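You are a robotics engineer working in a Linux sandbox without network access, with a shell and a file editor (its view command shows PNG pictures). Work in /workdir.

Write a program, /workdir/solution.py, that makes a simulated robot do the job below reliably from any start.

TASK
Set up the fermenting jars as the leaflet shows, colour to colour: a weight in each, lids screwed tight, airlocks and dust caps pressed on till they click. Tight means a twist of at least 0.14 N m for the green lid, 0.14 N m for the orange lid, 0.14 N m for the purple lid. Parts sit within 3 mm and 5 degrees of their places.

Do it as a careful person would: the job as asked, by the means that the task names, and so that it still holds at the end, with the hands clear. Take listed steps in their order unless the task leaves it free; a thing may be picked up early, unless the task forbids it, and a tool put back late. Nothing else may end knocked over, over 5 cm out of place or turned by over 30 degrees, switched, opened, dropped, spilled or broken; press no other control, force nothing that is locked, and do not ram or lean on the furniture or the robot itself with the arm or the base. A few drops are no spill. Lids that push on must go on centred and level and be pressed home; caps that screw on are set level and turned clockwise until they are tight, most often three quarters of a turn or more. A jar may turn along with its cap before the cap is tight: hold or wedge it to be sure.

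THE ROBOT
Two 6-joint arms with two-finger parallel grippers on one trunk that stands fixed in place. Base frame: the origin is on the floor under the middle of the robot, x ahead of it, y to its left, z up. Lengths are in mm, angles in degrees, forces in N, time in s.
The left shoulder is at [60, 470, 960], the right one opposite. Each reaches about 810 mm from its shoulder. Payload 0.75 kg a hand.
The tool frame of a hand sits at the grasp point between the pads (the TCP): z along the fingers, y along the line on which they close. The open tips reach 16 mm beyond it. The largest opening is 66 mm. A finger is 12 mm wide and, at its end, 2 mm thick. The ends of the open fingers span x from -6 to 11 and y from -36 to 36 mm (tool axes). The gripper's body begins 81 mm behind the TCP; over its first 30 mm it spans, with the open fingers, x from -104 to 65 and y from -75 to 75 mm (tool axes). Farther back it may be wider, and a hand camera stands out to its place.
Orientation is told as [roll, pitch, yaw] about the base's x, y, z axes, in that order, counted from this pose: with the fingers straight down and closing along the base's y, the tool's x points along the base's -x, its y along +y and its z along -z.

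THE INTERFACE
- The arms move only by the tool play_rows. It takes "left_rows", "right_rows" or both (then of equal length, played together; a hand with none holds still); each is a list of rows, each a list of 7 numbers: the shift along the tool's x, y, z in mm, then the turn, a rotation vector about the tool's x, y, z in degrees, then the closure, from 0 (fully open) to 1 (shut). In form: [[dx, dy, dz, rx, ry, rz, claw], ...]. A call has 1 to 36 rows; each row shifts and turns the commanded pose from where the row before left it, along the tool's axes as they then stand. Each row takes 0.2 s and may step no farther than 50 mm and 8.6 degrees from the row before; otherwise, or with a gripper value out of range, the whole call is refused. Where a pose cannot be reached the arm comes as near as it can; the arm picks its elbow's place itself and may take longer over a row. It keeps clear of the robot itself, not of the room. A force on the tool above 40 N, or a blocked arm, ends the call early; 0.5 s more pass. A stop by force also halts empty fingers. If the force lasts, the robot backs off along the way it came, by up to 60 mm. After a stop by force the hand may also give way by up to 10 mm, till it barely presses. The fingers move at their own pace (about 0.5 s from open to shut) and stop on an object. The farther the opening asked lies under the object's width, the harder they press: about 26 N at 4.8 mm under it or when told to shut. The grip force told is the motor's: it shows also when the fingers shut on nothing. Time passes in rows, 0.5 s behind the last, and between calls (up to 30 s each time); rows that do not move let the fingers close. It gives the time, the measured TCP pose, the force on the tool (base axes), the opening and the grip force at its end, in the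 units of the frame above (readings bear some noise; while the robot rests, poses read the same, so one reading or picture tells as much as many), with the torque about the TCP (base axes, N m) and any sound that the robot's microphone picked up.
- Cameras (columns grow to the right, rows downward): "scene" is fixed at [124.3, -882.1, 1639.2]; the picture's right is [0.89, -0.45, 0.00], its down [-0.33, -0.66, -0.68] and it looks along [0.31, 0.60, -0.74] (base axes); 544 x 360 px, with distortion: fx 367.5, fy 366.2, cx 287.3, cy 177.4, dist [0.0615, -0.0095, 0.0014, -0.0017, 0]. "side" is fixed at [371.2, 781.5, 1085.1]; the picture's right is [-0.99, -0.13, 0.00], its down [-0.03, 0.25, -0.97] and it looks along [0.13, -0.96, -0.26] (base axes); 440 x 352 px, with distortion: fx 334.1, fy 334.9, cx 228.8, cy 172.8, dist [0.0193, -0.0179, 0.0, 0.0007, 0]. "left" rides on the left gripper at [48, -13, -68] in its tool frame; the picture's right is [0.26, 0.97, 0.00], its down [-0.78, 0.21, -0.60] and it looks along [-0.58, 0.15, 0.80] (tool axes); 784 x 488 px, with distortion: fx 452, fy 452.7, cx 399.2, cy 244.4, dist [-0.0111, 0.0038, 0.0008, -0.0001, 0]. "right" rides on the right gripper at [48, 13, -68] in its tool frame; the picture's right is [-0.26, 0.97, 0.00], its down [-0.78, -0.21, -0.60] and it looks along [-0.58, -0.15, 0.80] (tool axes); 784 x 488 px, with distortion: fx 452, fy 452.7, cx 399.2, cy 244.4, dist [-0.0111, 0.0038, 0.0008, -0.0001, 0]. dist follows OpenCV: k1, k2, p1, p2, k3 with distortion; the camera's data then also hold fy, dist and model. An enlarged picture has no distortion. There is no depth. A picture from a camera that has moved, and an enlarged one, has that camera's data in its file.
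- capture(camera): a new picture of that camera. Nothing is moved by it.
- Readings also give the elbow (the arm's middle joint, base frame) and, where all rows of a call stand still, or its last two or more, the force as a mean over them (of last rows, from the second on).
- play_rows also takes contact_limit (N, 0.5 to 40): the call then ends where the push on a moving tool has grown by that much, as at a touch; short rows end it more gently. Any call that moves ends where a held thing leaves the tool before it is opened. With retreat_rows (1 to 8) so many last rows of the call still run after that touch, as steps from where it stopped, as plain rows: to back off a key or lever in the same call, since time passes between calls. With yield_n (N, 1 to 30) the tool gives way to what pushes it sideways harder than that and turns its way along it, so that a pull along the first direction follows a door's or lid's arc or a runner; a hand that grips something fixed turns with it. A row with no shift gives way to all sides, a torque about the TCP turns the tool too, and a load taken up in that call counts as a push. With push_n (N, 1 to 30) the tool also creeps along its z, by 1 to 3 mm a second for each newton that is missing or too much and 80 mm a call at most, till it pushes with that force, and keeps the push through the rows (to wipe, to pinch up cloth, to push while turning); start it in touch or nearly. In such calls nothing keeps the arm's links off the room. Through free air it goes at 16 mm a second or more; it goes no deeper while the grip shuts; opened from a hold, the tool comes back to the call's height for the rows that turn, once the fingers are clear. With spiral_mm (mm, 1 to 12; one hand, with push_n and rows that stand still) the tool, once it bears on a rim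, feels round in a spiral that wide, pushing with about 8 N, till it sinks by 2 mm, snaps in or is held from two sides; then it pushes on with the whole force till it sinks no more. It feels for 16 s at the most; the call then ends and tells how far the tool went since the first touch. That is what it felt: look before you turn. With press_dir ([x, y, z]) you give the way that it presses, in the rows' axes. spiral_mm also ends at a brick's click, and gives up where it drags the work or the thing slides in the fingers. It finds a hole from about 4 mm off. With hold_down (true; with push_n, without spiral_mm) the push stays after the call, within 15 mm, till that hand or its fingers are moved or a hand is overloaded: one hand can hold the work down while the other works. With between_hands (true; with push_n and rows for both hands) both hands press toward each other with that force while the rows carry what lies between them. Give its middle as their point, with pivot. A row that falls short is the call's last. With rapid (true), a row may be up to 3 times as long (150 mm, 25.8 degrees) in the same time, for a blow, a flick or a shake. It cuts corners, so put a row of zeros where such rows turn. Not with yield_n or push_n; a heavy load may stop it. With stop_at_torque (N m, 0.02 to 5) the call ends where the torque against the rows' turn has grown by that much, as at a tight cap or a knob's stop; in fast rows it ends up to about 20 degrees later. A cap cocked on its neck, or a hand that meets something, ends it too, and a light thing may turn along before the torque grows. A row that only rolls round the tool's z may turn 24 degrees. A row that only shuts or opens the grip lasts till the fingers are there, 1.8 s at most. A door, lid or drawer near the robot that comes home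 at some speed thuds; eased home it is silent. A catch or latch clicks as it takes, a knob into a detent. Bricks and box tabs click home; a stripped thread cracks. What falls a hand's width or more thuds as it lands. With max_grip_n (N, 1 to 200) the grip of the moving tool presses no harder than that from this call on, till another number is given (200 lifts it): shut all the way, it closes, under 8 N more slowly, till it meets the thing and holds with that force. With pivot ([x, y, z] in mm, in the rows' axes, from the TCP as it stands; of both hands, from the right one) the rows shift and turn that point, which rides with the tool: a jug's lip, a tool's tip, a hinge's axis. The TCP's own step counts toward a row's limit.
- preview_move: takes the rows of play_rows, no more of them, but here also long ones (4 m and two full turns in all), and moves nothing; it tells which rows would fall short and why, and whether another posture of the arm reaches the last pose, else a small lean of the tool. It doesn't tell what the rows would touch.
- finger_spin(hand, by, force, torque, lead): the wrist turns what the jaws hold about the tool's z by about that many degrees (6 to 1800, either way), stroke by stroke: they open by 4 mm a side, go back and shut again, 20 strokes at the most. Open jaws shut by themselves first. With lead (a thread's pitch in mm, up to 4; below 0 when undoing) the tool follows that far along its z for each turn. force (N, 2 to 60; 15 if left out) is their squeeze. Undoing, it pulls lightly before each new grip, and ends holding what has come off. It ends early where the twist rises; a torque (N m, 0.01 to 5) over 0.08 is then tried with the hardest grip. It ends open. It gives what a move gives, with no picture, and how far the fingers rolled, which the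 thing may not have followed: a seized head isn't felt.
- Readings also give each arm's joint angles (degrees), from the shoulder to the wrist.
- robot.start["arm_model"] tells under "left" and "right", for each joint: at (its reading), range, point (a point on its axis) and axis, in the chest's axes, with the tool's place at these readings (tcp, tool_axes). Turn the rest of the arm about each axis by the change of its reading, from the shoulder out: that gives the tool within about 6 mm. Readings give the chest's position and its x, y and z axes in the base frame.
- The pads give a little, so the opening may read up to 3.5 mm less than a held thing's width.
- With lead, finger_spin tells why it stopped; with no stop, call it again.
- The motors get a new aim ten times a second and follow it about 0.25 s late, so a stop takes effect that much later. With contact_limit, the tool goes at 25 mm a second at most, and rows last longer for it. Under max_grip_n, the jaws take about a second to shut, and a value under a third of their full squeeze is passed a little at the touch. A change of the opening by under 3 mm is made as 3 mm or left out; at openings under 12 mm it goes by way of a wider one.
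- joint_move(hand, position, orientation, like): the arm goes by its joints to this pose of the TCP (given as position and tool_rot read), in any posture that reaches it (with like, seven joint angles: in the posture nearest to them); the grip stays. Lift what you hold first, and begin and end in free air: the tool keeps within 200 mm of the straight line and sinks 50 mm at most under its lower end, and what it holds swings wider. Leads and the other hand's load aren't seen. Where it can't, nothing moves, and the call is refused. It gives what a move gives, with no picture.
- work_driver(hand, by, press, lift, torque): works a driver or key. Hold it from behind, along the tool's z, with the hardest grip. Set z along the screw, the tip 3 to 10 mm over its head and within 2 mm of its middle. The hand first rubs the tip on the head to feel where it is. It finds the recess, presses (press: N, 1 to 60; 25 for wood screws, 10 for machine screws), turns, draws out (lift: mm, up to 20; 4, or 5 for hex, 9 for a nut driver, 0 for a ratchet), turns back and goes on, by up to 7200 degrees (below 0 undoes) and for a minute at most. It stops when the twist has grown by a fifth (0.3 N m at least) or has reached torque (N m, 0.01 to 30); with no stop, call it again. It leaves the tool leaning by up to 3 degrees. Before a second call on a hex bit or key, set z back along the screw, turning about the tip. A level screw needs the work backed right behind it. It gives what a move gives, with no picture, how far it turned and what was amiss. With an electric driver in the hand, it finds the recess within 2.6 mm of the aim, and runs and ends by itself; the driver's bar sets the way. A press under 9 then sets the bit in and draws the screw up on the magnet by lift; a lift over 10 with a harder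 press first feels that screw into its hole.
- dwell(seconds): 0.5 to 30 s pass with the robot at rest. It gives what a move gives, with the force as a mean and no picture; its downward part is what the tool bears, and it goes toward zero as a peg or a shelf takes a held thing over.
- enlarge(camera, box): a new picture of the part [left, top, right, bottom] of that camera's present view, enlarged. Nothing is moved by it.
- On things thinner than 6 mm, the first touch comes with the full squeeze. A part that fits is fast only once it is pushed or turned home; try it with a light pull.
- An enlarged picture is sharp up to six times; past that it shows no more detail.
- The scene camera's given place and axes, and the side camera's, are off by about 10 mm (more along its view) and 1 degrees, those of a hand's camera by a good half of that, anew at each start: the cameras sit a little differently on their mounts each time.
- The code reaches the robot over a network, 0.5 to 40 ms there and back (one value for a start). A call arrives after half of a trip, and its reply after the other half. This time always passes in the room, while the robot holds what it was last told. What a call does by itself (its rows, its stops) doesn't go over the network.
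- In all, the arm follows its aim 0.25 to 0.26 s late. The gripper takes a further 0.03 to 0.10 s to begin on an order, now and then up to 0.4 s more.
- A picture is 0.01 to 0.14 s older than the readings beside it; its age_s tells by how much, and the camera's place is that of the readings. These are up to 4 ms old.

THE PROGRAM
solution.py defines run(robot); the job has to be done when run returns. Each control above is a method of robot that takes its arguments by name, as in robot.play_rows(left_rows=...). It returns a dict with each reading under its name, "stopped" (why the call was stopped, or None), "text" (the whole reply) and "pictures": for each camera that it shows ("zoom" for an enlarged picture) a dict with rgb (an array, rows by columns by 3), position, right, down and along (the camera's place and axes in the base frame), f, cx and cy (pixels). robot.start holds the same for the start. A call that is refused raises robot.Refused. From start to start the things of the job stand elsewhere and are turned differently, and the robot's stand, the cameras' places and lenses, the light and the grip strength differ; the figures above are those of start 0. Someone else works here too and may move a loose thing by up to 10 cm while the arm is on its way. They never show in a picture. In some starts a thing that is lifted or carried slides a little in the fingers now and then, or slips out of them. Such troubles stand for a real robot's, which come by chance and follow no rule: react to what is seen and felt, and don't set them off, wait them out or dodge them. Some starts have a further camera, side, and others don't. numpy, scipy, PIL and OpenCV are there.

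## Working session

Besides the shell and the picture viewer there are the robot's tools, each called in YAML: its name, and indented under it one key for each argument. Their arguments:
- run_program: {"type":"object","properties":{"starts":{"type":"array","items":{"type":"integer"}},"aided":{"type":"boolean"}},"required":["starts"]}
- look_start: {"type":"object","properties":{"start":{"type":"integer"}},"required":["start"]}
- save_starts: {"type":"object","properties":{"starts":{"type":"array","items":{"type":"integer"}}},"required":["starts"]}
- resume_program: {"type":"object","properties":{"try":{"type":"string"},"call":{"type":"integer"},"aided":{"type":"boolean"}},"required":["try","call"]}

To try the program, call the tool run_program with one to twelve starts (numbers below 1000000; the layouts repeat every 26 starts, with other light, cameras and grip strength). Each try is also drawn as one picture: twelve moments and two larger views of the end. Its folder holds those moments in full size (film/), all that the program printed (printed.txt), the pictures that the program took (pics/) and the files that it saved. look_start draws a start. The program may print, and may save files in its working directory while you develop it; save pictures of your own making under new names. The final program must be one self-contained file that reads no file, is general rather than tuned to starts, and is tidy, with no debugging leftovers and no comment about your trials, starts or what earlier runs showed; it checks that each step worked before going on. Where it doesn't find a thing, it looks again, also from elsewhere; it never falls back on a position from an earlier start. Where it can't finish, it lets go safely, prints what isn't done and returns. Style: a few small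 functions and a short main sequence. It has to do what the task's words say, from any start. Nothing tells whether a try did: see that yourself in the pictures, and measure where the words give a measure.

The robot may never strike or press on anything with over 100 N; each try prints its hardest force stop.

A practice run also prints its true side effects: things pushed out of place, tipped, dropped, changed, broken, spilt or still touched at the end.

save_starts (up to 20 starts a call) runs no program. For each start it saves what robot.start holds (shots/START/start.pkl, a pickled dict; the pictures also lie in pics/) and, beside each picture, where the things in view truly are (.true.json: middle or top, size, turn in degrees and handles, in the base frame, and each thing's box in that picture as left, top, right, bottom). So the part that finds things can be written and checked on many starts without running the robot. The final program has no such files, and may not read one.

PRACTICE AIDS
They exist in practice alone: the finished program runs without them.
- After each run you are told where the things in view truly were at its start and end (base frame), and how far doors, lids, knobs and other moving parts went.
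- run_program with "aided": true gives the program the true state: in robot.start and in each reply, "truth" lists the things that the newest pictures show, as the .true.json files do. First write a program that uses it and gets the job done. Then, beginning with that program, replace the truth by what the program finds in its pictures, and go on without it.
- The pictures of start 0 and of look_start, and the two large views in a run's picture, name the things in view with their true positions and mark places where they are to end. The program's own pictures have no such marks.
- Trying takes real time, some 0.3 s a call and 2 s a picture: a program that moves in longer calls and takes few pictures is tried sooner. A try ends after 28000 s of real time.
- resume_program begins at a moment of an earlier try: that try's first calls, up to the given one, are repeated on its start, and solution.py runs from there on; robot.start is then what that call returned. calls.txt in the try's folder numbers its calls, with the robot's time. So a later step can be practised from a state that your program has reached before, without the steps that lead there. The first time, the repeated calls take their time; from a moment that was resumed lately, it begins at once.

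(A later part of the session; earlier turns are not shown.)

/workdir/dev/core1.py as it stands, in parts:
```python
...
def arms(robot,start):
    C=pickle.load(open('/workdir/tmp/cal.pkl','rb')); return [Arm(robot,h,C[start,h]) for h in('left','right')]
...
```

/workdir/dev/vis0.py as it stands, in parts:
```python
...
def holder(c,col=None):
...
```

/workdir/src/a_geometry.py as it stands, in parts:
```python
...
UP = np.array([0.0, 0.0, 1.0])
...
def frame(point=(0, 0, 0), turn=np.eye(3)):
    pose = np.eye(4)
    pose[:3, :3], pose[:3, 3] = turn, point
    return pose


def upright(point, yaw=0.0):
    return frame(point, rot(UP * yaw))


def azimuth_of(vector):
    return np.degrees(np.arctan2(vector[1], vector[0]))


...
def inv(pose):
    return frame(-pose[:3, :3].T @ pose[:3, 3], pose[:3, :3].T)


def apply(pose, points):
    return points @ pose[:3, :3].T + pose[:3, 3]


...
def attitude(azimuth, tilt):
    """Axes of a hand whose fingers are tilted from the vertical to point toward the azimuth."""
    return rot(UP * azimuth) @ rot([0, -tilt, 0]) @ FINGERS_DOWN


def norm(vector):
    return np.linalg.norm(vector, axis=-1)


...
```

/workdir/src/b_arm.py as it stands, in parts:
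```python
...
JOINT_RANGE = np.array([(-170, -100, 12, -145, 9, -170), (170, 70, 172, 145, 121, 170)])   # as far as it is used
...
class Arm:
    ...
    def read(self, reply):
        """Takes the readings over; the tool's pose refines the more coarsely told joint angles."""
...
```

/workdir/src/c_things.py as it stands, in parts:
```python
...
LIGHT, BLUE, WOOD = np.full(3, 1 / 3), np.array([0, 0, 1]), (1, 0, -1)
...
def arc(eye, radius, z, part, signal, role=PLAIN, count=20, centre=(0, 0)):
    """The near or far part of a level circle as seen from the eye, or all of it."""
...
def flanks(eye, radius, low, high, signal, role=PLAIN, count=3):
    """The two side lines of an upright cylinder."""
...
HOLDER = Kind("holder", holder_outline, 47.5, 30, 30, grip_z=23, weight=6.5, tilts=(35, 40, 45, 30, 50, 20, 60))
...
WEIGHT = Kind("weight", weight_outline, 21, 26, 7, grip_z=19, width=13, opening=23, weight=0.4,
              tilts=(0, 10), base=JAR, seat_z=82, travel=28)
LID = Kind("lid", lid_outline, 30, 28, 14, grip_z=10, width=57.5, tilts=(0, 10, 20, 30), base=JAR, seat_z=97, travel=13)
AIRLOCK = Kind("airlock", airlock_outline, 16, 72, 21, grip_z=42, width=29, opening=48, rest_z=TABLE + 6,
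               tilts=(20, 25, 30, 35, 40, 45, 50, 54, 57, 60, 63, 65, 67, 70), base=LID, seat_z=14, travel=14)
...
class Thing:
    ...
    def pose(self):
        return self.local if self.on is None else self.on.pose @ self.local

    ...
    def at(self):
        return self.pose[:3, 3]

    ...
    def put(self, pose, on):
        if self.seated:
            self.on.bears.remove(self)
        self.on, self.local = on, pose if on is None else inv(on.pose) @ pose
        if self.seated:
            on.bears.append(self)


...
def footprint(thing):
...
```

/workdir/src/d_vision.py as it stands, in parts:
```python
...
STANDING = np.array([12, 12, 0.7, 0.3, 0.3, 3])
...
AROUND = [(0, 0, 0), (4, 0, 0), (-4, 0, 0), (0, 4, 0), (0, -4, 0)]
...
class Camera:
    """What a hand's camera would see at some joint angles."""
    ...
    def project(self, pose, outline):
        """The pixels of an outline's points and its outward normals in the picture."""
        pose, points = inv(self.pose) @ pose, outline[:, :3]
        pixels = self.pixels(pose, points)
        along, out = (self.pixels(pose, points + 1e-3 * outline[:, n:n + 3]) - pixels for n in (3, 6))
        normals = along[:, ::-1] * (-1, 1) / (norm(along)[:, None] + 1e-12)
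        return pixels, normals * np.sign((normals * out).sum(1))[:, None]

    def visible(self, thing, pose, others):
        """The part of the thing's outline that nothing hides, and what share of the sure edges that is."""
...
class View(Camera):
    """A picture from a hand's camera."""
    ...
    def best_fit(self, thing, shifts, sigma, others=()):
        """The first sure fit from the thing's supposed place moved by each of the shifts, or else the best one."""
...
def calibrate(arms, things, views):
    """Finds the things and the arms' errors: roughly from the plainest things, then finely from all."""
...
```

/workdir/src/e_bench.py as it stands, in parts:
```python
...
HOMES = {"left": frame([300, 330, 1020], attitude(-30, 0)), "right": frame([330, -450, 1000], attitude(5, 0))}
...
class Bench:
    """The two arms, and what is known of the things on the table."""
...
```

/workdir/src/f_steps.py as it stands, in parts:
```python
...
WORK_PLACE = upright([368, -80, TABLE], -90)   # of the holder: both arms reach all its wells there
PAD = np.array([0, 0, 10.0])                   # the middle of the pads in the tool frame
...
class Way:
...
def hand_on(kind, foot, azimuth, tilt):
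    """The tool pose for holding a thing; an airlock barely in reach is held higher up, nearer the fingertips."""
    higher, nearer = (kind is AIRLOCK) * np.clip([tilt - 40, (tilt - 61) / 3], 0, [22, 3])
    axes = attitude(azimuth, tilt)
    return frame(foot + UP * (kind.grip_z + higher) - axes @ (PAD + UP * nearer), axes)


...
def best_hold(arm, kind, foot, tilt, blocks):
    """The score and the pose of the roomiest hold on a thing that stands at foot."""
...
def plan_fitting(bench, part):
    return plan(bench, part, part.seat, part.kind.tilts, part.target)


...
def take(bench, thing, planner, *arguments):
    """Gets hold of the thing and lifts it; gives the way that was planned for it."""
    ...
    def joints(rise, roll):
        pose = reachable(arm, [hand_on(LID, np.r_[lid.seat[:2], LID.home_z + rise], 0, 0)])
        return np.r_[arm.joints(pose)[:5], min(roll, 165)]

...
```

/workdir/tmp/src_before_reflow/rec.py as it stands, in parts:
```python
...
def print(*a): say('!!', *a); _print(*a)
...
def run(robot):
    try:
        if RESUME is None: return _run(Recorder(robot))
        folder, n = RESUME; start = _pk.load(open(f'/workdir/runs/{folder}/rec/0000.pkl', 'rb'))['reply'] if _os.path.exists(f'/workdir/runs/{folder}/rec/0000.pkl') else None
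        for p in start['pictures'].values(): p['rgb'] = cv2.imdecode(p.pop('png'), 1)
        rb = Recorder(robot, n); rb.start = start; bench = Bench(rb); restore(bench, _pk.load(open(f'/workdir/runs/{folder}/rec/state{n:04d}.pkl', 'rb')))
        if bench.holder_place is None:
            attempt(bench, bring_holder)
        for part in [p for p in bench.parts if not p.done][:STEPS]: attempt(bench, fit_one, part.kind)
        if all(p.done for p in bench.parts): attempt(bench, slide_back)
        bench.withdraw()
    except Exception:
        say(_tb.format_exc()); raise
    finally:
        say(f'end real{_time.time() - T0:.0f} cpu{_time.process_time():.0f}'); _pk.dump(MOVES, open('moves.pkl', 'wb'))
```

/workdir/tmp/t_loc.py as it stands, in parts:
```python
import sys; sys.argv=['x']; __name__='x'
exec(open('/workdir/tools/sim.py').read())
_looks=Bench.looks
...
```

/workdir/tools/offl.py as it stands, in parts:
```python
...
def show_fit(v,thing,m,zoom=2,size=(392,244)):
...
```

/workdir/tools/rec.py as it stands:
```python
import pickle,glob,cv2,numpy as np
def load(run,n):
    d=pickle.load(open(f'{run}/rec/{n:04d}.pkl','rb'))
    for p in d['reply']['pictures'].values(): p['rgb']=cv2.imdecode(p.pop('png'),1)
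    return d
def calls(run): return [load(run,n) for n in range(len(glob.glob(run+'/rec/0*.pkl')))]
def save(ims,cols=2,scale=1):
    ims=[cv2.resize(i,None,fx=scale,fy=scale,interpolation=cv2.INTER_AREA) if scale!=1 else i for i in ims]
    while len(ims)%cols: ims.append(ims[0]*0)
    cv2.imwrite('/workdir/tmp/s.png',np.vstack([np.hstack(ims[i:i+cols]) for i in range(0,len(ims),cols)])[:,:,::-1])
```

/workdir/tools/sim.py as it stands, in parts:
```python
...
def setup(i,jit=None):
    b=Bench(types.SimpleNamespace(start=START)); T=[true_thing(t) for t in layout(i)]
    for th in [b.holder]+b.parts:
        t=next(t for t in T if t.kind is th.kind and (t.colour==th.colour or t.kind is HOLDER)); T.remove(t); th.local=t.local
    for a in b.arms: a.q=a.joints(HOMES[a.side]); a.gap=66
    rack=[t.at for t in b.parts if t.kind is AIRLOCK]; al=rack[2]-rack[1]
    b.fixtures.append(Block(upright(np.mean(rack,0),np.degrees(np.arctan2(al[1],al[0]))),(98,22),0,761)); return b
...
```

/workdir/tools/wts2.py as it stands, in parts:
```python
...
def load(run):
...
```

View /workdir/tmp/s.png

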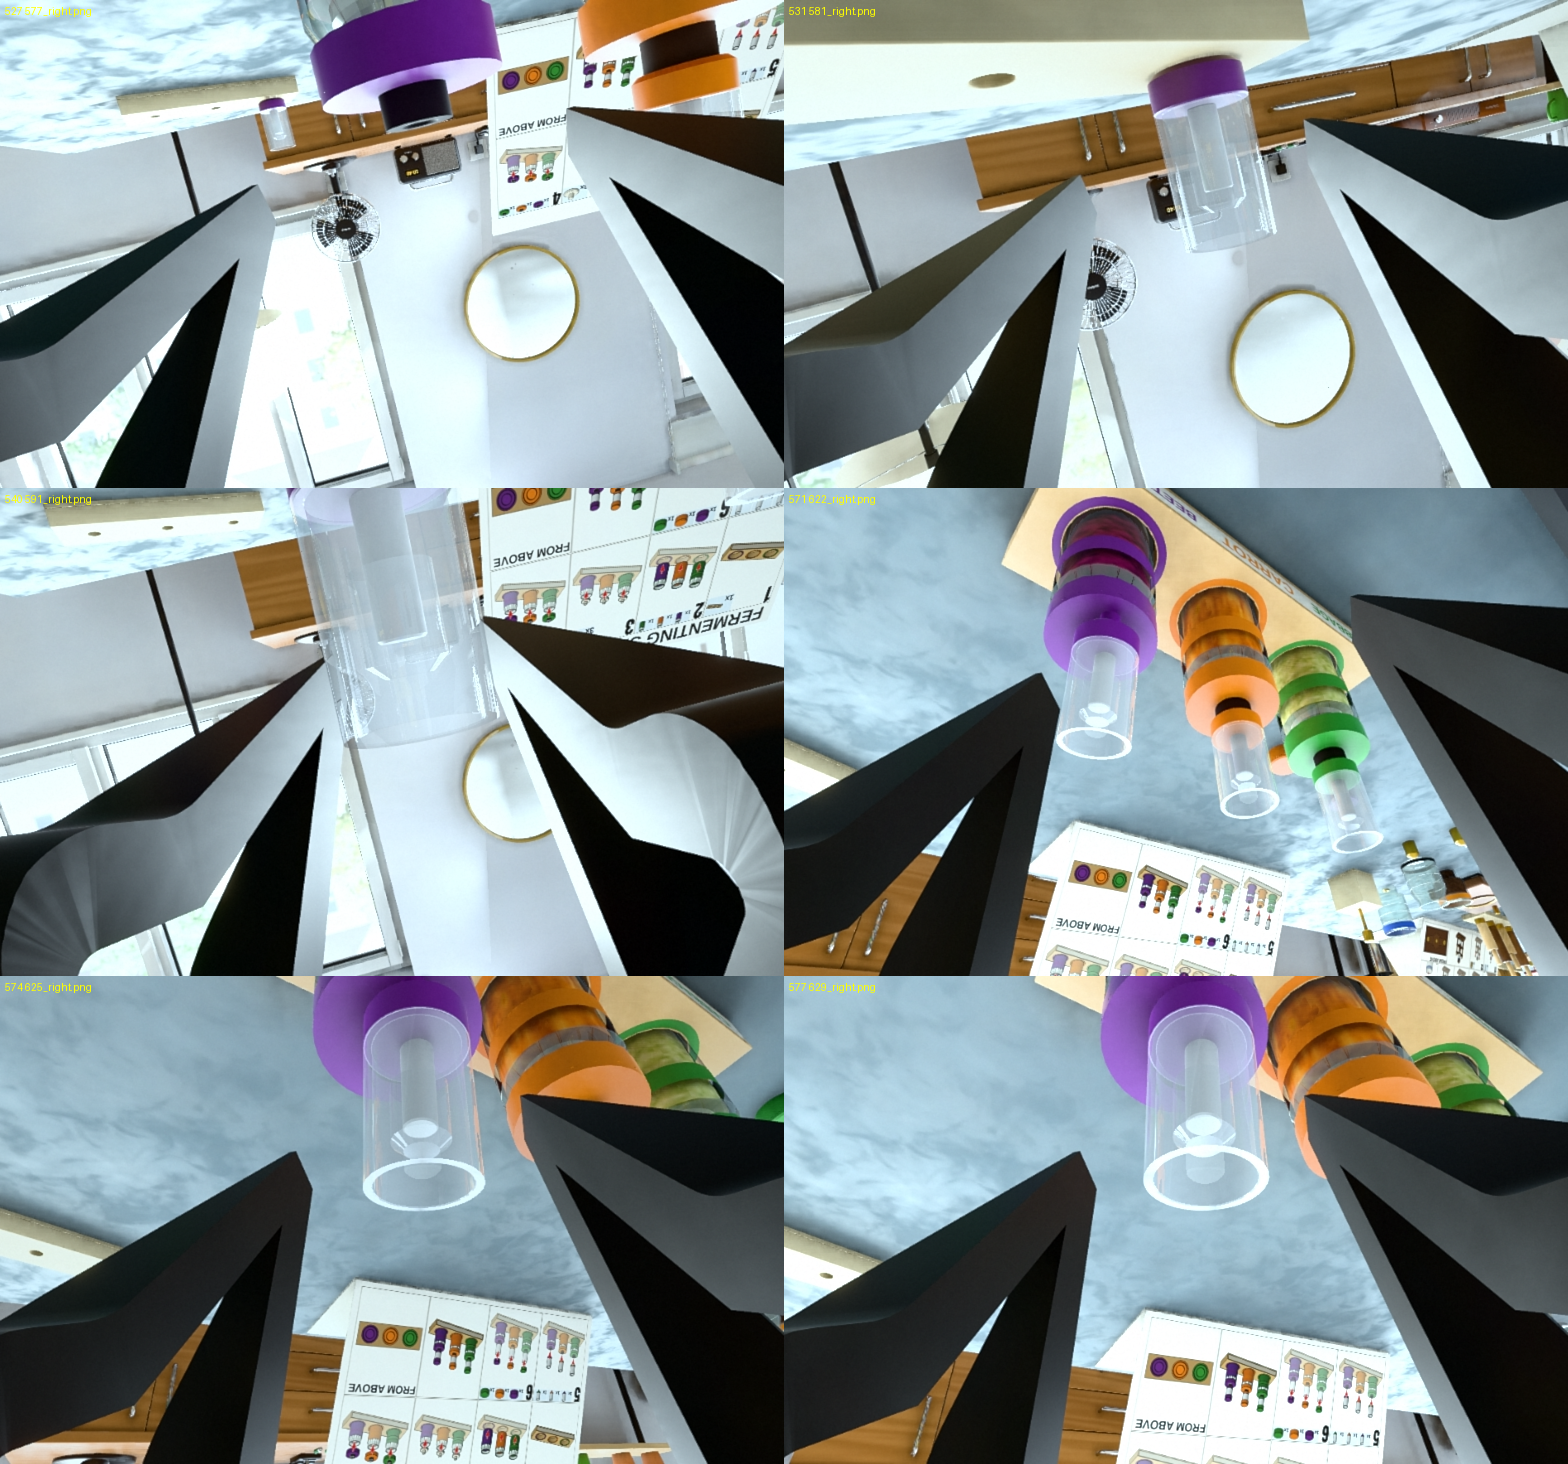

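```bash
cd /workdir && cat > tools/air.py <<'E'
import sys,re,pickle,glob
sys.path.insert(0,'/workdir/tools')
import numpy as np
rows=[]
for run in sys.argv[1:]:
    try: L=open(run+'/log.txt').read()
    except: continue
    for blk in re.split(r'(?m)^== ',L):
        if not blk.startswith('fit_one airlock'): continue
        H=re.findall(r'#(\d+) HELD (\w+) airlock q(\S+) d\[(.*?)\](.*)',blk)
        if not H: continue
        n=int(H[0][0]); c=pickle.load(open(f'{run}/rec/{n:04d}.pkl','rb')); st=c['state']
        a=[a for a in st['arms'] if a['held'] is not None][0]
        tilt=np.degrees(np.arccos(np.clip(-np.array(st['things'][a['held']][0])[2,2],-1,1)))
        after=blk[blk.index(H[0][0]+' HELD'):]; pre=after.split(' f[')[0]
        downs=len(re.findall(r' n[5-7] ',pre)); lid=re.findall(r'SEE \w+ lid q(\S+) at\[.*?\] d\[(.*?)\]',blk)
        rows.append((tilt,f"{run[5:]} {H[0][1][:1]} t{tilt:.0f} tries{downs} helds{len(H)} q{H[0][2]} d[{H[0][3]}] {re.sub(r' tilt| target','',H[0][4])} lid{lid[:1]}".replace('  ',' ').replace('  ',' ')))
rows.sort(key=lambda r:-r[0])
print(len(rows),np.histogram([r[0] for r in rows],[0,30,42,48,52,56,60,64,90]))
for t,s in rows[:34]: print(s)
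E
python3 tools/air.py runs/025_* runs/026_* runs/027_* runs/028_* runs/031_* runs/032_*
```

```text
200 (array([96, 49, 11, 16,  9, 18,  1,  0]), array([ 0, 30, 42, 48, 52, 56, 60, 64, 90]))
031_start166 p t60 tries1 helds1 q0.95 d[ 0.7 0.6 1.2 0.1 0.6 -0. ] | lid[('0.94', '-1.7 -0.4 -0.1')]
026_start114 p t60 tries1 helds1 q0.00 d[0. 0. 0. 0. 0. 0.] ERR[-0.3 -0.4 0.7]1 | ERR[-0.2 0. 1. ]0 lid[('0.94', '-0.2 0.4 1.2')]
032_start175 g t57 tries1 helds1 q1.00 d[-2.8 -2.6 1.8 -0.2 0.3 -0. ] | lid[('0.86', '-0.4 0.4 0.6')]
031_start162 g t57 tries0 helds1 q0.00 d[0. 0. 0. 0. 0. 0.] | lid[('0.86', '0.3 1.4 1.3')]
026_start104 g t57 tries1 helds1 q0.00 d[0. 0. 0. 0. 0. 0.] ERR[-4.1 -2.3 -0.2]0 | ERR[-1.8 -0.5 -0.7]0 lid[('0.80', '-1.6 -0.6 -0.8')]
032_start173 g t57 tries1 helds1 q0.90 d[0.6 1. 0. 0. 0.4 0. ] | lid[('0.89', '-1. 0.2 0.6')]
027_start130 g t57 tries1 helds1 q1.00 d[-0.3 -0.7 0.3 -0.3 0.3 -0. ] ERR[0.7 0.3 0.4]1 | ERR[-0.1 -0.1 0.7]0 lid[('0.86', '0.2 1.1 0.7')]
031_start164 g t57 tries0 helds1 q0.94 d[ 1.5 0.9 -0.4 -0.4 0.4 0. ] | lid[('0.86', '-0.2 -0.4 0.3')]
031_start166 g t57 tries1 helds1 q0.92 d[ 0.1 0.2 0.7 -0.4 0.5 0. ] | lid[('0.89', '-1.4 -0.5 -0. ')]
027_start149 p t57 tries5 helds1 q0.00 d[0. 0. 0. 0. 0. 0.] ERR[-4.4 -1. 0.6]1 | ERR[-0.2 -0.1 -0.1]0 lid[('0.93', '-0.3 0.7 -0. ')]
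027_start149 g t57 tries0 helds1 q0.00 d[0. 0. 0. 0. 0. 0.] ERR[-0.6 -0.9 -0.3]0 | ERR[-0.2 -0.1 0.4]0 lid[('0.82', '-0.7 0.3 -0.1')]
028_start147 g t57 tries1 helds1 q0.95 d[ 1.2 1.3 -0.3 -0.3 0.3 0. ] ERR[ 0.2 -0.7 1.1]1 | ERR[ 0.2 -1.1 0.5]0 lid[('0.89', '-0.6 0.2 0.3')]
026_start110 g t57 tries1 helds1 q0.00 d[0. 0. 0. 0. 0. 0.] ERR[-3.2 -2. 0.8]1 | ERR[-0.8 -0.7 0.3]0 lid[('0.83', '-0.2 0.2 0.6')]
032_start182 g t57 tries0 helds1 q0.00 d[0. 0. 0. 0. 0. 0.] | lid[('0.83', '-0.2 0.8 1.1')]
026_start114 g t57 tries1 helds1 q0.95 d[-1.5 -1.1 1.2 -0.2 0.2 0. ] ERR[-0.2 -0.6 0.9]1 | ERR[0.8 0.2 0.6]0 lid[('0.86', '0.6 1.1 0.9')]
028_start138 g t57 tries0 helds1 q0.00 d[0. 0. 0. 0. 0. 0.] ERR[-2.9 -1.6 0.6]0 | ERR[-1. -0.2 -0. ]0 lid[('0.86', '-0.9 -0.4 -0.3')]
032_start175 p t57 tries1 helds1 q1.00 d[-0.7 -0.4 0.4 -0.2 0.1 0. ] | lid[('0.94', '0.1 0.3 0.6')]
025_start86 g t57 tries1 helds1 q0.88/1.00/0.91 d[-2.3 -1.6 1.1 -0.3 0.6 0. ] ERR[-1.3 -0.6 1.5]1 | ERR[-1.3 -0.9 0.5]0 lid[('0.91', '-0.3 0.4 0.5')]
032_start179 g t57 tries0 helds1 q1.00 d[ 0.2 0.1 -0.3 -0.2 0.2 0. ] | lid[('0.89', '0.7 0.5 0.6')]
028_start138 p t54 tries1 helds1 q0.94 d[ 0.8 0.2 1.8 -0. -0.2 -0. ] ERR[-0.4 -0.3 -0.5]0 | ERR[-1.8 -0.9 -0.5]0 lid[('0.93', '-1.1 -0.2 -0.7')]
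031_start168 g t54 tries1 helds1 q0.78 d[ 0.2 -0.4 -0.1 -0.6 0.6 0. ] | lid[('0.83', '0. 1.5 1. ')]
026_start116 g t54 tries0 helds1 q0.00 d[0. 0. 0. 0. 0. 0.] ERR[-3.1 -0.3 -1. ]1 | ERR[-2.3 -0.7 -0.2]0 lid[('0.79', '-1.5 -0.6 -0.2')]
025_start78 g t54 tries1 helds1 q0.00/0.00/0.00 d[ 0.3 -0.1 0.2 -0.4 0.7 0. ] ERR[-0. 0.1 0.5]1 | ERR[-1.7 -0.8 0.2]0 lid[('0.86', '-1.5 0.2 0. ')]
031_start164 p t54 tries1 helds1 q0.95 d[-0.5 -0.1 0.4 -0.1 0.4 0. ] | lid[('0.92', '-0.7 0.6 0.4')]
025_start86 p t54 tries1 helds1 q0.94/0.97/0.96 d[ 0.5 -0.2 0.7 -0.2 0.2 0. ] ERR[-1.6 -1. 0.8]1 | ERR[-0.8 -0.9 0.3]0 lid[('0.94', ' 0.1 -1.1 0.4')]
031_start171 p t54 tries1 helds1 q1.00 d[-1.2 -0.3 0.3 0.2 -0.2 -0. ] | lid[('0.91', '-0.8 0.3 0.5')]
028_start145 p t54 tries1 helds1 q1.00 d[-0.2 -0.5 0.4 -0.1 -0.1 0. ] ERR[-0.7 -0.4 0.5]0 | ERR[-0.6 0.1 0.5]0 lid[('0.94', '0.1 0.8 0.7')]
025_start88 g t54 tries1 helds1 q0.00/0.00/0.00 d[-0.6 -0.7 0.6 -0.2 0. 0. ] ERR[-2.4 -0.4 -0.7]0 | ERR[-1.1 -0.4 -0.5]0 lid[('0.89', '-0.2 0.5 0.4')]
027_start139 p t50 tries1 helds1 q1.00 d[ 0.8 0.3 0.8 -0.2 0.3 0. ] ERR[-1.4 1.1 0.2]0 | ERR[-1.5 1.5 0.1]0 lid[('1.00', '-0.8 0.2 -0.3')]
026_start113 o t50 tries1 helds1 q1.00 d[ 1. 1. 1.8 0.1 0.2 -0. ] ERR[-1.2 -1.2 1.9]0 | ERR[ 0. -0.3 0.3]0 lid[('0.90', '-0.6 0.5 -0. ')]
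025_start85 g t50 tries0 helds1 q0.89/0.91/0.94 d[ 0.3 -0.3 0.3 -0.1 -0.1 0. ] ERR[-1.8 0.7 0.4]1 | ERR[-0.7 -0. 0. ]0 lid[('0.89', '-0.9 -0.2 0. ')]
026_start113 p t50 tries1 helds1 q0.86 d[ 1.1 0.6 -0.4 0. -0.1 0. ] ERR[0.5 0.1 0.9]0 | ERR[-0.1 0.2 0.4]0 lid[('1.00', '-0.5 0.3 0.2')]
027_start139 g t50 tries1 helds1 q0.96 d[-0. -0.1 0.5 -0.2 0.2 0. ] ERR[-1.9 1. 0. ]0 | ERR[-1.2 1.4 0.2]0 lid[('0.90', '-1.1 -0.8 -0.2')]
027_start137 g t50 tries0 helds1 q0.70 d[0. 0. 0. 0. 0. 0.] ERR[-1.1 0.1 0.6]1 | ERR[-1.1 0.5 0.4]0 lid[('0.91', '-0.4 -0.2 0.1')]
```

```bash
cd /workdir && cat runs/043_start218/pics/591_right.json; echo; cat runs/043_start218/pics/000_right.json; echo; sed -n '/^def calibrate/,$p' src/d_vision.py; python3 - <<'E'
import pickle
s=pickle.load(open('/workdir/shots/0/start.pkl','rb')); print({k:v for k,v in s['pictures']['right'].items() if k!='rgb'}); print(s['right_position'],s['right_tool_rot'])
E
```

```text
{"position": [279.9, -186.9, 950.0], "right": [-0.0617, 0.9629, 0.2628], "down": [-0.1428, -0.2691, 0.9525], "along": [0.9878, 0.0213, 0.1541], "f": 452.0, "cx": 399.2, "cy": 244.4, "fy": 452.7, "dist": [-0.0111, 0.0038, 0.0008, -0.0001, 0], "model": "radial", "age_s": 0.044}
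{"position": [309.0, -666.2, 1051.2], "right": [0.2592, 0.9658, 0.0072], "down": [0.7878, -0.2157, 0.5769], "along": [0.5588, -0.144, -0.8168], "f": 452.0, "cx": 399.2, "cy": 244.4, "fy": 452.7, "dist": [-0.0111, 0.0038, 0.0008, -0.0001, 0], "model": "radial", "age_s": 0.038}
def calibrate(arms, things, views):
    """Finds the things and the arms' errors: roughly from the plainest things, then finely from all."""
    for arm in arms:
        fit_mount(arm, [view for view in views if view.arm is arm])
    sightings = []
    for thing in things:
        if thing.kind in (LID, CAP) or (thing.kind is JAR and thing.colour != "orange"):
            seen = [(view, thing, match) for view in views for match in view.detect(thing, ROUGHLY_THERE)[:1]]
            if seen:
                spots = np.array([match.pose[:2, 3] for _, _, match in seen])
                support = (norm(spots - spots[:, None]) < 70) @ [(match.quality - GOOD) ** 2 for _, _, match in seen]
                thing.put(frame([*spots[support.argmax()], TABLE]), None)
                sightings += [fit for fit, spot in zip(seen, spots) if norm(spot - thing.at[:2]) < 70]
    adjust(arms, sightings, (100, 40, 20, 10, 5, 3))
    for thing in things:
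        known = [other for other in things if other.local is not None]
        if thing.local is None or not sightings_of([thing], views, known)[0]:
            thing.local = None
            find(thing, views, known)
    known = [thing for thing in things if thing.local is not None]
    adjust(arms, sightings_of(known, views, known)[0], (8, 4, 2, 1.5))

{'position': array([ 278.7, -706.8, 1099.2]), 'right': array([0.2608, 0.9653, 0.0132]), 'down': array([ 0.7865, -0.2204,  0.5769]), 'along': array([ 0.5598, -0.1401, -0.8167]), 'f': 452.0, 'cx': 399.2, 'cy': 244.4, 'fy': 452.7, 'dist': array([-0.0111,  0.0038,  0.0008, -0.0001,  0.    ]), 'model': 'radial', 'age_s': 0.031}
[324.6, -717.8, 1030.1] [1.0, 1.2, -0.2]
```

```bash
cd /workdir && cat > tools/fin.py <<'E'
# offline replay of the pictures of a FINAL run: b, pic = final_bench(run); pic(call) -> View
import os,sys,json; os.environ['SRC']='a_geometry b_arm c_things d_vision e_bench f_steps'
exec(open('/workdir/tools/offl.py').read())
START=pickle.load(open('/workdir/shots/0/start.pkl','rb'))
def campose(d): return frame(d['position'],Rotation.from_matrix(np.array([d['right'],d['down'],d['along']]).T).as_matrix())
def final_bench(run):
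    run='/workdir/runs/'+run; b=Bench(types.SimpleNamespace(start=START)); NOM={a.side:inv(a.pose)@campose(START['pictures'][a.side]) for a in b.arms}
    calls=[int(l.split()[0]) for l in open(run+'/calls.txt') if 'capture' in l]
    P=sorted((p for p in glob.glob(run+'/pics/*.png') if not os.path.basename(p).startswith('000_')),key=lambda p:int(os.path.basename(p).split('_')[0])); M=dict(zip(calls,P))
    def pic(call,gap=66):
        p=M[call]; arm=b.arms['right' in p]; d=json.load(open(p[:-4]+'.json')); arm.optics={**arm.optics,**{k:d[k] for k in ('f','fy','cx','cy','dist')}}
        e=arm.errors; arm.errors=np.zeros(18); J=JOINT_RANGE.copy(); JOINT_RANGE[0]-=30; JOINT_RANGE[1]+=30
        arm.q=arm.joints(campose(d)@inv(NOM[arm.side]),reach=606); JOINT_RANGE[:]=J; arm.errors=e; arm.gap=gap
        rgb=cv2.imread(p)[...,::-1].copy(); v=View(arm,rgb); v.raw=rgb; return v
    calibrate(b.arms,sorted([b.holder,*b.parts],key=lambda t:t.kind is WEIGHT),[pic(c) for c in calls[:16]])
    return b,pic,calls
E
cat > tmp/a218.py <<'E'
exec(open('/workdir/tools/fin.py').read())
b,pic,calls=final_bench('043_start218'); arm=b.arms[1]
for t in b.known:
    if t.kind in (AIRLOCK,LID,HOLDER): print(t,t.at)
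air=[t for t in b.parts if t.kind is AIRLOCK][2]
v=pic(531,48); at=air.at; m=v.best_fit(air,AROUND,STANDING,b.known); print('rack',m.quality,m.pose[:3,3]-at,np.degrees(np.arccos(-arm.pose[2,2]))); ims=[show_fit(v,air,m,size=(784,488))]
v=pic(540,29); tilt=np.degrees(np.arccos(-arm.pose[2,2])); print('tilt',tilt,arm.pose)
az=azimuth_of(arm.pose[:3,2]); hold=hand_on(AIRLOCK,np.zeros(3),az,tilt); air.put(arm.pose@inv(hold),arm); print(air.pose, v.visible(air,air.pose,())[1])
im=v.raw.copy(); eye=apply(inv(air.pose),v.pose[:3,3])
O=np.vstack([arc(eye,15.7,25.3,'all',LIGHT,count=40),arc(eye,15.5,72,'all',LIGHT,count=40),flanks(eye,15.5,25,72,LIGHT,count=12)])
for p in v.project(air.pose,O)[0]: cv2.circle(im,tuple(np.int32(p*16)),18,(255,0,0),-1,cv2.LINE_AA,4)
ims.append(im); big=cv2.resize(im[:300,230:560],None,fx=2.5,fy=2.5,interpolation=cv2.INTER_CUBIC)
out=np.zeros((976,784+825,3),np.uint8); out[:,:784]=np.vstack(ims); out[:750,784:]=big; cv2.imwrite('/workdir/tmp/s.png',out[...,::-1])
pickle.dump([(a.errors,a.mount) for a in b.arms],open('/workdir/tmp/cal218.pkl','wb'))
E
time python3 tmp/a218.py
```

```text
holder [628.54 -64.47 739.44]
green lid [ 446.83 -336.67  740.  ]
orange lid [ 596.68 -290.46  740.  ]
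purple lid [ 495.78 -240.29  740.  ]
green airlock [ 773.82 -329.88  746.02]
orange airlock [ 751.98 -391.17  746.04]
purple airlock [ 795.77 -268.81  745.89]
rack 1.0 [-2.51  0.18 -0.  ] 62.564949253182995
tilt 62.64191833075636 [[  -0.45   -0.24    0.86  356.41]
 [  -0.11    0.97    0.21 -176.76]
 [  -0.89    0.     -0.46  957.93]
 [   0.      0.      0.      1.  ]]
[[   1.      0.      0.    365.49]
 [  -0.      1.     -0.   -174.46]
 [  -0.      0.      1.    889.09]
 [   0.      0.      0.      1.  ]] 0.0625
real	0m23.750s
user	0m35.972s
sys	0m0.399s
```

View /workdir/tmp/s.png

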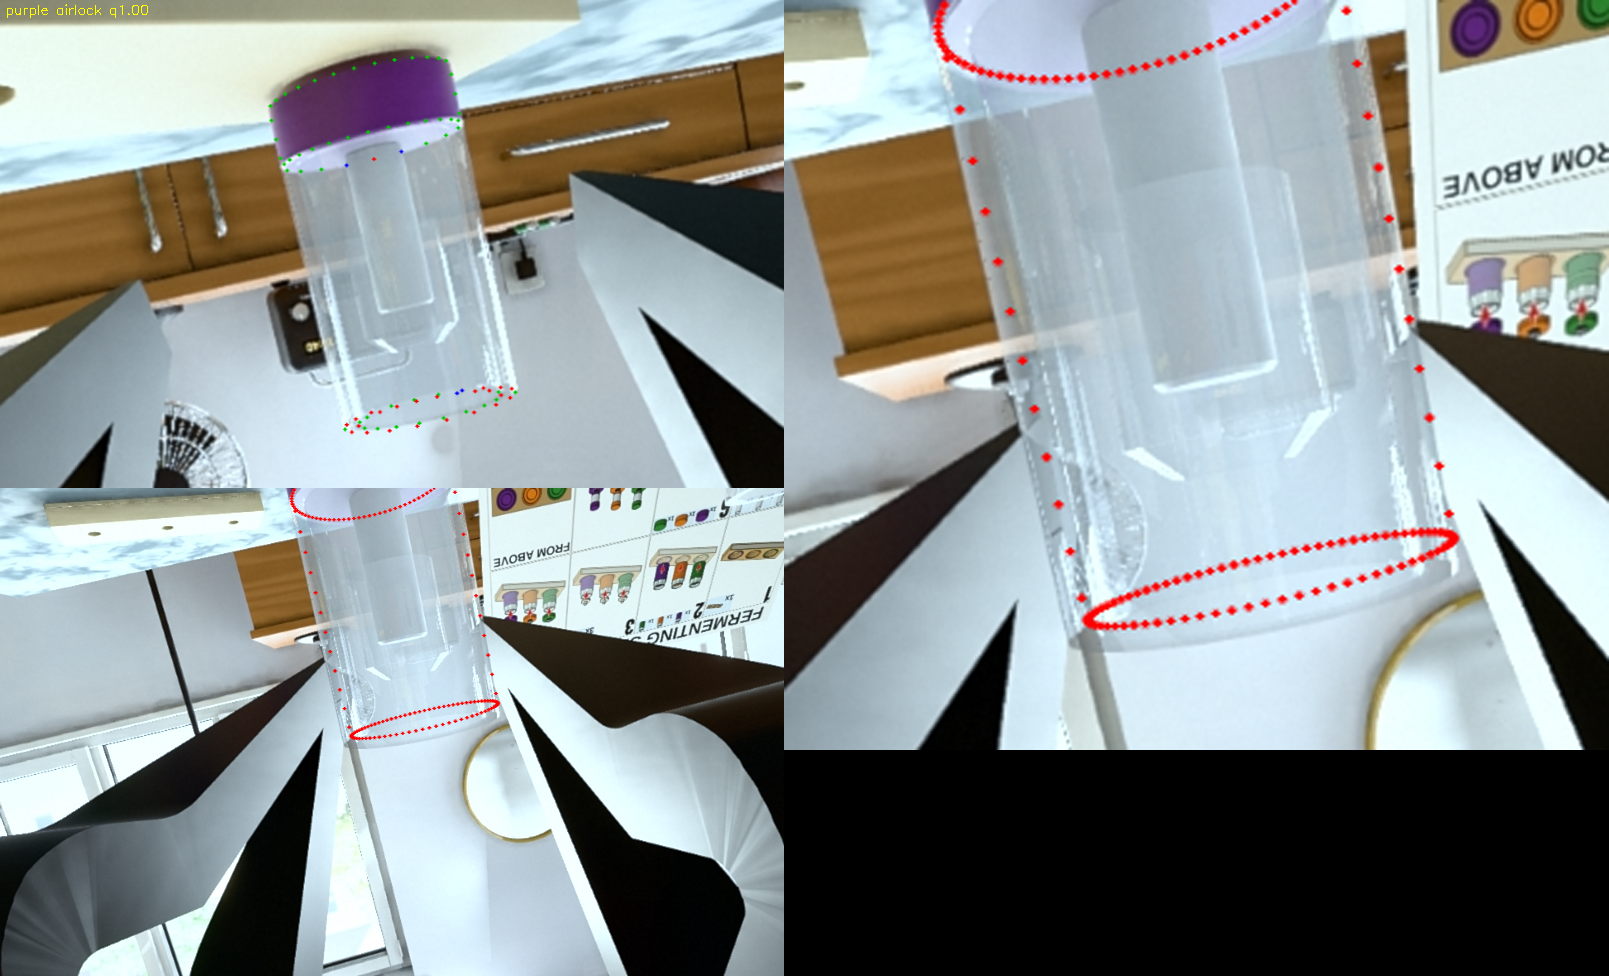

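```bash
cd /workdir && cat > tmp/hold.py <<'E'
import sys; sys.argv=['x']; __name__='x'
exec(open('/workdir/tools/sim.py').read())
b=setup(10); arm=b.arms[1]; air=[t for t in b.parts if t.kind is AIRLOCK][2]; keep=air.local
print('share in view; rows tilt, cols higher 0,3,..')
cam=Camera(arm,arm.q,29)
for tilt in (40,45,50,54,57,60,63,65,67,70):
    row=[]
    for h in range(-3,25,3):
        axes=attitude(0,tilt); hold=frame(UP*(42+h)-axes@PAD,axes); air.put(arm.pose@inv(hold),arm); row.append(cam.visible(air,air.pose,())[1])
    print(tilt,np.round(row,2))
air.put(keep,None)
H=[0,0]
def hand_on(kind, foot, azimuth, tilt):
    higher,nearer=(kind is AIRLOCK)*np.array(H); axes = attitude(azimuth, tilt)
    return frame(foot + UP * (kind.grip_z + higher) - axes @ (PAD + UP * nearer), axes)
far=[]
for i in range(26):
    b=setup(i); arm=b.arms[1]
    for a in [t for t in b.parts if t.kind is AIRLOCK]: far.append((norm(a.at[:2]-(60,-470)),i,a.colour))
far.sort(reverse=True); print([(round(d),i,c[0]) for d,i,c in far[:22]])
for d,i,c in far[:9:2]+far[12:22:4]:
    b=setup(i); arm=b.arms[1]; A=[t for t in b.parts if t.kind is AIRLOCK]; a=[t for t in A if t.colour==c][0]
    blocks=b.fixtures+[footprint(t) for t in A[A.index(a)+1:]]
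    out=[]
    for h in (0,4,8,12,16,22):
        H[:]=h,0; out.append([(t,round(best_hold(arm,AIRLOCK,a.at,t,blocks)[0])) for t in range(50,74,2) if best_hold(arm,AIRLOCK,a.at,t,blocks)[1] is not None])
    print(round(d),i,c); [print('   h',h,o) for h,o in zip((0,4,8,12,16,22),out)]
E
time python3 tmp/hold.py
```

```text
share in view; rows tilt, cols higher 0,3,..
40 [1.   1.   1.   1.   1.   0.83 0.73 0.67 0.47 0.27]
45 [1.   1.   1.   1.   0.9  0.77 0.67 0.6  0.33 0.2 ]
50 [1.   1.   1.   1.   0.84 0.72 0.62 0.47 0.28 0.12]
54 [1.   1.   1.   1.   0.81 0.69 0.59 0.38 0.19 0.09]
57 [1.   1.   1.   1.   0.78 0.69 0.59 0.38 0.19 0.09]
60 [1.   1.   1.   1.   0.75 0.66 0.59 0.34 0.16 0.06]
63 [1.   1.   1.   1.   0.78 0.66 0.56 0.31 0.16 0.06]
65 [1.   1.   1.   1.   0.78 0.66 0.56 0.28 0.19 0.06]
67 [1.   1.   1.   1.   0.78 0.66 0.53 0.28 0.16 0.06]
70 [1.   1.   1.   1.   0.81 0.66 0.53 0.31 0.16 0.03]
[(760, 10, 'p'), (757, 19, 'p'), (757, 15, 'p'), (753, 8, 'p'), (743, 15, 'g'), (742, 9, 'o'), (741, 9, 'p'), (738, 9, 'g'), (737, 7, 'o'), (735, 15, 'o'), (732, 22, 'p'), (732, 17, 'p'), (731, 6, 'p'), (728, 7, 'g'), (725, 7, 'p'), (724, 10, 'g'), (724, 11, 'o'), (723, 0, 'o'), (722, 22, 'g'), (721, 23, 'o'), (720, 20, 'o'), (718, 22, 'o')]
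760 10 purple
   h 0 []
   h 4 [(62, 2), (64, 1), (66, 1), (68, 1)]
   h 8 [(58, 0), (60, 3), (62, 2), (64, 1), (66, 1), (68, 2), (70, 3)]
   h 12 [(58, 4), (60, 4), (62, 2), (64, 1), (66, 1), (68, 2), (70, 3)]
   h 16 [(56, 2), (58, 6), (60, 4), (62, 2), (64, 1), (66, 1), (68, 2), (70, 3)]
   h 22 [(52, 1), (54, 9), (56, 8), (58, 7), (60, 4), (62, 2), (64, 1), (66, 1), (68, 2), (70, 3)]
757 15 purple
   h 0 [(60, 2), (62, 1), (64, 1), (66, 1), (68, 2)]
   h 4 [(58, 4), (60, 3), (62, 1), (64, 1), (66, 1), (68, 2), (70, 4)]
   h 8 [(56, 3), (58, 5), (60, 3), (62, 1), (64, 1), (66, 1), (68, 2), (70, 4)]
   h 12 [(52, 2), (54, 0), (56, 7), (58, 5), (60, 3), (62, 1), (64, 1), (66, 1), (68, 2), (70, 4)]
   h 16 [(52, 6), (54, 4), (56, 8), (58, 5), (60, 3), (62, 1), (64, 1), (66, 1), (68, 2), (70, 4)]
   h 22 [(52, 9), (54, 9), (56, 9), (58, 6), (60, 3), (62, 2), (64, 1), (66, 1), (68, 2), (70, 3)]
743 15 green
   h 0 [(50, 6), (52, 7), (54, 7), (56, 4), (58, 2), (60, 2), (62, 3), (64, 3), (66, 3), (68, 4), (70, 2)]
   h 4 [(50, 6), (52, 7), (54, 7), (56, 4), (58, 3), (60, 3), (62, 3), (64, 3), (66, 3), (68, 4), (70, 4), (72, 3)]
   h 8 [(50, 7), (52, 7), (54, 7), (56, 4), (58, 3), (60, 3), (62, 4), (64, 4), (66, 4), (68, 4), (70, 4), (72, 4)]
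   h 12 [(50, 8), (52, 9), (54, 7), (56, 5), (58, 5), (60, 5), (62, 5), (64, 5), (66, 4), (68, 4), (70, 4), (72, 4)]
   h 16 [(50, 11), (52, 11), (54, 8), (56, 8), (58, 8), (60, 7), (62, 7), (64, 7), (66, 6), (68, 6), (70, 6), (72, 6)]
   h 22 [(50, 11), (52, 11), (54, 8), (56, 8), (58, 8), (60, 8), (62, 8), (64, 8), (66, 8), (68, 8), (70, 8), (72, 8)]
741 9 purple
   h 0 [(50, 11), (52, 9), (54, 7), (56, 10), (58, 10), (60, 10), (62, 10), (64, 10), (66, 9), (68, 6), (70, 2)]
   h 4 [(50, 11), (52, 9), (54, 10), (56, 10), (58, 10), (60, 10), (62, 10), (64, 10), (66, 10), (68, 10), (70, 6), (72, 3)]
   h 8 [(50, 11), (52, 9), (54, 10), (56, 10), (58, 10), (60, 10), (62, 10), (64, 10), (66, 10), (68, 10), (70, 10), (72, 7)]
   h 12 [(50, 11), (52, 10), (54, 10), (56, 10), (58, 10), (60, 10), (62, 10), (64, 10), (66, 10), (68, 10), (70, 10), (72, 9)]
   h 16 [(50, 11), (52, 10), (54, 10), (56, 10), (58, 10), (60, 10), (62, 10), (64, 10), (66, 10), (68, 10), (70, 10), (72, 9)]
   h 22 [(50, 11), (52, 10), (54, 10), (56, 10), (58, 10), (60, 10), (62, 10), (64, 10), (66, 10), (68, 10), (70, 10), (72, 9)]
737 7 orange
   h 0 [(50, 11), (52, 10), (54, 10), (56, 10), (58, 10), (60, 10), (62, 10), (64, 10), (66, 9), (68, 6), (70, 2)]
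   h 4 [(50, 11), (52, 10), (54, 10), (56, 10), (58, 10), (60, 10), (62, 10), (64, 10), (66, 10), (68, 10), (70, 6), (72, 3)]
   h 8 [(50, 11), (52, 10), (54, 10), (56, 10), (58, 10), (60, 10), (62, 10), (64, 10), (66, 10), (68, 10), (70, 10), (72, 7)]
   h 12 [(50, 11), (52, 10), (54, 10), (56, 10), (58, 10), (60, 10), (62, 10), (64, 10), (66, 10), (68, 10), (70, 10), (72, 8)]
   h 16 [(50, 11), (52, 10), (54, 10), (56, 10), (58, 10), (60, 10), (62, 10), (64, 10), (66, 10), (68, 10), (70, 10), (72, 8)]
   h 22 [(50, 11), (52, 10), (54, 10), (56, 10), (58, 10), (60, 10), (62, 10), (64, 10), (66, 10), (68, 10), (70, 10), (72, 9)]
731 6 purple
   h 0 [(50, 10), (52, 10), (54, 10), (56, 10), (58, 10), (60, 10), (62, 10), (64, 10), (66, 9), (68, 6), (70, 2)]
   h 4 [(50, 10), (52, 10), (54, 10), (56, 10), (58, 10), (60, 10), (62, 10), (64, 10), (66, 10), (68, 10), (70, 6), (72, 3)]
   h 8 [(50, 10), (52, 10), (54, 10), (56, 10), (58, 10), (60, 10), (62, 10), (64, 10), (66, 10), (68, 10), (70, 9), (72, 7)]
   h 12 [(50, 10), (52, 10), (54, 10), (56, 10), (58, 10), (60, 10), (62, 10), (64, 10), (66, 10), (68, 10), (70, 9), (72, 7)]
   h 16 [(50, 11), (52, 10), (54, 10), (56, 10), (58, 10), (60, 10), (62, 10), (64, 10), (66, 10), (68, 10), (70, 9), (72, 8)]
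   h 22 [(50, 11), (52, 10), (54, 10), (56, 10), (58, 10), (60, 10), (62, 10), (64, 10), (66, 10), (68, 10), (70, 10), (72, 10)]
724 11 orange
   h 0 [(50, 10), (52, 10), (54, 10), (56, 10), (58, 10), (60, 10), (62, 10), (64, 10), (66, 9), (68, 6), (70, 2)]
   h 4 [(50, 10), (52, 10), (54, 10), (56, 10), (58, 10), (60, 10), (62, 10), (64, 10), (66, 10), (68, 10), (70, 6), (72, 3)]
   h 8 [(50, 10), (52, 10), (54, 10), (56, 10), (58, 10), (60, 10), (62, 10), (64, 10), (66, 10), (68, 10), (70, 10), (72, 7)]
   h 12 [(50, 10), (52, 10), (54, 10), (56, 10), (58, 10), (60, 10), (62, 10), (64, 10), (66, 10), (68, 10), (70, 10), (72, 10)]
   h 16 [(50, 10), (52, 10), (54, 10), (56, 10), (58, 10), (60, 10), (62, 10), (64, 10), (66, 10), (68, 10), (70, 10), (72, 10)]
   h 22 [(50, 10), (52, 10), (54, 10), (56, 10), (58, 10), (60, 10), (62, 10), (64, 10), (66, 10), (68, 10), (70, 10), (72, 10)]
720 20 orange
   h 0 [(50, 10), (52, 10), (54, 10), (56, 10), (58, 10), (60, 10), (62, 10), (64, 10), (66, 9), (68, 6), (70, 2)]
   h 4 [(50, 10), (52, 10), (54, 10), (56, 10), (58, 10), (60, 10), (62, 10), (64, 10), (66, 10), (68, 9), (70, 6), (72, 3)]
   h 8 [(50, 10), (52, 10), (54, 10), (56, 10), (58, 10), (60, 10), (62, 10), (64, 10), (66, 10), (68, 10), (70, 10), (72, 7)]
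   h 12 [(50, 10), (52, 10), (54, 10), (56, 10), (58, 10), (60, 10), (62, 10), (64, 10), (66, 10), (68, 10), (70, 10), (72, 10)]
   h 16 [(50, 10), (52, 10), (54, 10), (56, 10), (58, 10), (60, 10), (62, 10), (64, 10), (66, 10), (68, 10), (70, 10), (72, 10)]
   h 22 [(50, 10), (52, 10), (54, 10), (56, 10), (58, 10), (60, 10), (62, 10), (64, 10), (66, 10), (68, 10), (70, 10), (72, 10)]
real	0m10.530s
user	0m10.595s
sys	0m0.076s
```

```bash
cd /workdir && cat > tmp/hold2.py <<'E'
import sys; ARG=sys.argv[1:]; sys.argv=['x']; __name__='x'
exec(open('/workdir/tools/sim.py').read())
CAL=[]
for run in sorted(glob.glob('/workdir/runs/02[5-8]_*')):
    S=sorted(glob.glob(run+'/rec/state*.pkl'))
    if len(S)>3 and S[0].endswith('0000.pkl'):
        d=pickle.load(open(S[2],'rb')); CAL.append((d['arms'][1]['errors'],d['arms'][1]['mount'],d['G']))
FN={'old':lambda t:np.clip([t-40,(t-61)/3],0,[22,3]),
    'a':lambda t:(np.interp(t,(47,60,65,70),(0,10,10,22)),np.interp(t,(61,70),(0,3))),
    'b':lambda t:(np.interp(t,(47,60),(0,10)),np.interp(t,(61,70),(0,3))),
    'c':lambda t:(np.interp(t,(45,60),(0,12)),np.interp(t,(61,70),(0,3)))}
def hand_on(kind, foot, azimuth, tilt):
    higher,nearer=(kind is AIRLOCK)*np.array(fn(tilt)); axes = attitude(azimuth, tilt)
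    return frame(foot + UP * (kind.grip_z + higher) - axes @ (PAD + UP * nearer), axes)
from collections import Counter
for name in ARG:
  fn=FN[name]
  for i,c in ((10,'purple'),(19,'purple'),(15,'purple'),(8,'purple'),(15,'green'),(10,'green'),(22,'green'),(9,'green')):
    T=Counter(); SH=[]
    for e,mount,Gm in CAL[::2]:
        b=setup(i); arm=b.arms[1]; arm.errors,arm.mount=e,mount; arm.q=arm.joints(HOMES['right'])
        for t in b.known: t.local=inv(Gm)@t.local
        b.fixtures[-1].pose=inv(Gm)@b.fixtures[-1].pose; b.holder.put(WORK_PLACE,None)
        for p in b.parts:
            if p.kind is AIRLOCK and p.colour==c: break
            p.put(upright(p.seat),p.target)
        way=plan_fitting(b,p)
        if way is None: T['none']+=1; continue
        T[int(round(np.degrees(np.arccos(-way.take[2,2]))))]+=1
        p.put(arm.pose@inv(way.take)@p.pose,arm); SH.append(Camera(arm,arm.q,29).visible(p,p.pose,())[1])
    print(name,i,c,dict(sorted(T.items(),key=str)),'share',np.round(np.percentile(SH,[0,10,50]),2),flush=True)
E
(timeout 560 python3 tmp/hold2.py old a > tmp/a.txt 2>&1 & timeout 560 python3 tmp/hold2.py b c > tmp/b.txt 2>&1; wait); cat tmp/a.txt tmp/b.txt
```

```text
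old 10 purple {54: 4, 57: 14, 60: 5, 63: 1} share [0.   0.02 0.47]
old 19 purple {50: 3, 54: 11, 57: 8, 60: 2} share [0.   0.09 0.59]
old 15 purple {50: 4, 54: 10, 57: 9, 60: 1} share [0.   0.09 0.59]
old 8 purple {50: 14, 54: 8, 57: 2} share [0.13 0.29 0.7 ]
old 15 green {50: 20, 54: 4} share [0.13 0.34 0.76]
old 10 green {54: 23, 57: 1} share [0.   0.14 0.66]
old 22 green {35: 4, 45: 5, 50: 15} share [0.23 0.55 1.  ]
old 9 green {45: 4, 50: 20} share [0.13 0.34 0.89]
a 10 purple {54: 2, 57: 10, 60: 5, 63: 4, 70: 3} share [0.16 0.26 0.73]
a 19 purple {54: 4, 57: 13, 60: 6, 63: 1} share [0.2  0.5  0.82]
a 15 purple {54: 4, 57: 14, 60: 5, 63: 1} share [0.2  0.5  0.92]
a 8 purple {50: 4, 54: 13, 57: 6, 60: 1} share [0.4  0.63 1.  ]
a 15 green {50: 22, 54: 2} share [0.6  0.72 1.  ]
a 10 green {50: 14, 54: 6, 57: 3, 60: 1} share [0.6  0.72 1.  ]
a 22 green {35: 5, 40: 19} share [0.73 0.91 1.  ]
a 9 green {45: 5, 50: 19} share [0.6  0.72 1.  ]
b 10 purple {54: 2, 57: 12, 60: 5, 63: 4, 67: 1} share [0.2  0.43 0.82]
b 19 purple {54: 4, 57: 13, 60: 6, 63: 1} share [0.2  0.5  0.82]
b 15 purple {54: 4, 57: 14, 60: 5, 63: 1} share [0.2  0.5  0.92]
b 8 purple {50: 4, 54: 13, 57: 6, 60: 1} share [0.4  0.63 1.  ]
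b 15 green {50: 22, 54: 2} share [0.6  0.72 1.  ]
b 10 green {50: 14, 54: 6, 57: 3, 60: 1} share [0.6  0.72 1.  ]
b 22 green {35: 5, 40: 19} share [0.73 0.91 1.  ]
b 9 green {45: 5, 50: 19} share [0.6  0.72 1.  ]
c 10 purple {54: 4, 57: 10, 60: 6, 63: 3, 65: 1} share [0.17 0.28 0.73]
c 19 purple {54: 4, 57: 14, 60: 5, 63: 1} share [0.17 0.33 0.77]
c 15 purple {50: 1, 54: 4, 57: 14, 60: 4, 63: 1} share [0.17 0.33 0.77]
c 8 purple {50: 4, 54: 14, 57: 6} share [0.23 0.58 0.93]
c 15 green {50: 23, 54: 1} share [0.6  0.68 1.  ]
c 10 green {50: 14, 54: 1, 60: 9} share [0.17 0.63 0.95]
c 22 green {35: 5, 40: 19} share [0.73 0.91 1.  ]
c 9 green {45: 4, 50: 20} share [0.6  0.68 1.  ]
```

```bash
cd /workdir && awk '{print $1,$2,$4}' runs/043_start219/calls.txt | grep capture | sed 's/ capture//' | sed -n '50,80p' | tr '\n' ';'
```

```text
260 456.0;261 456.1;264 460.4;267 467.7;273 480.9;280 490.4;281 490.5;284 496.6;287 504.0;293 518.2;353 640.9;356 647.8;359 654.0;365 666.9;385 693.6;403 717.9;427 752.2;436 767.2;441 773.7;444 776.5;449 786.1;452 792.2;455 794.8;462 808.9;512 908.9;515 915.0;518 919.8;525 932.2;572 1023.9;575 1029.4;578 1036.6;
```

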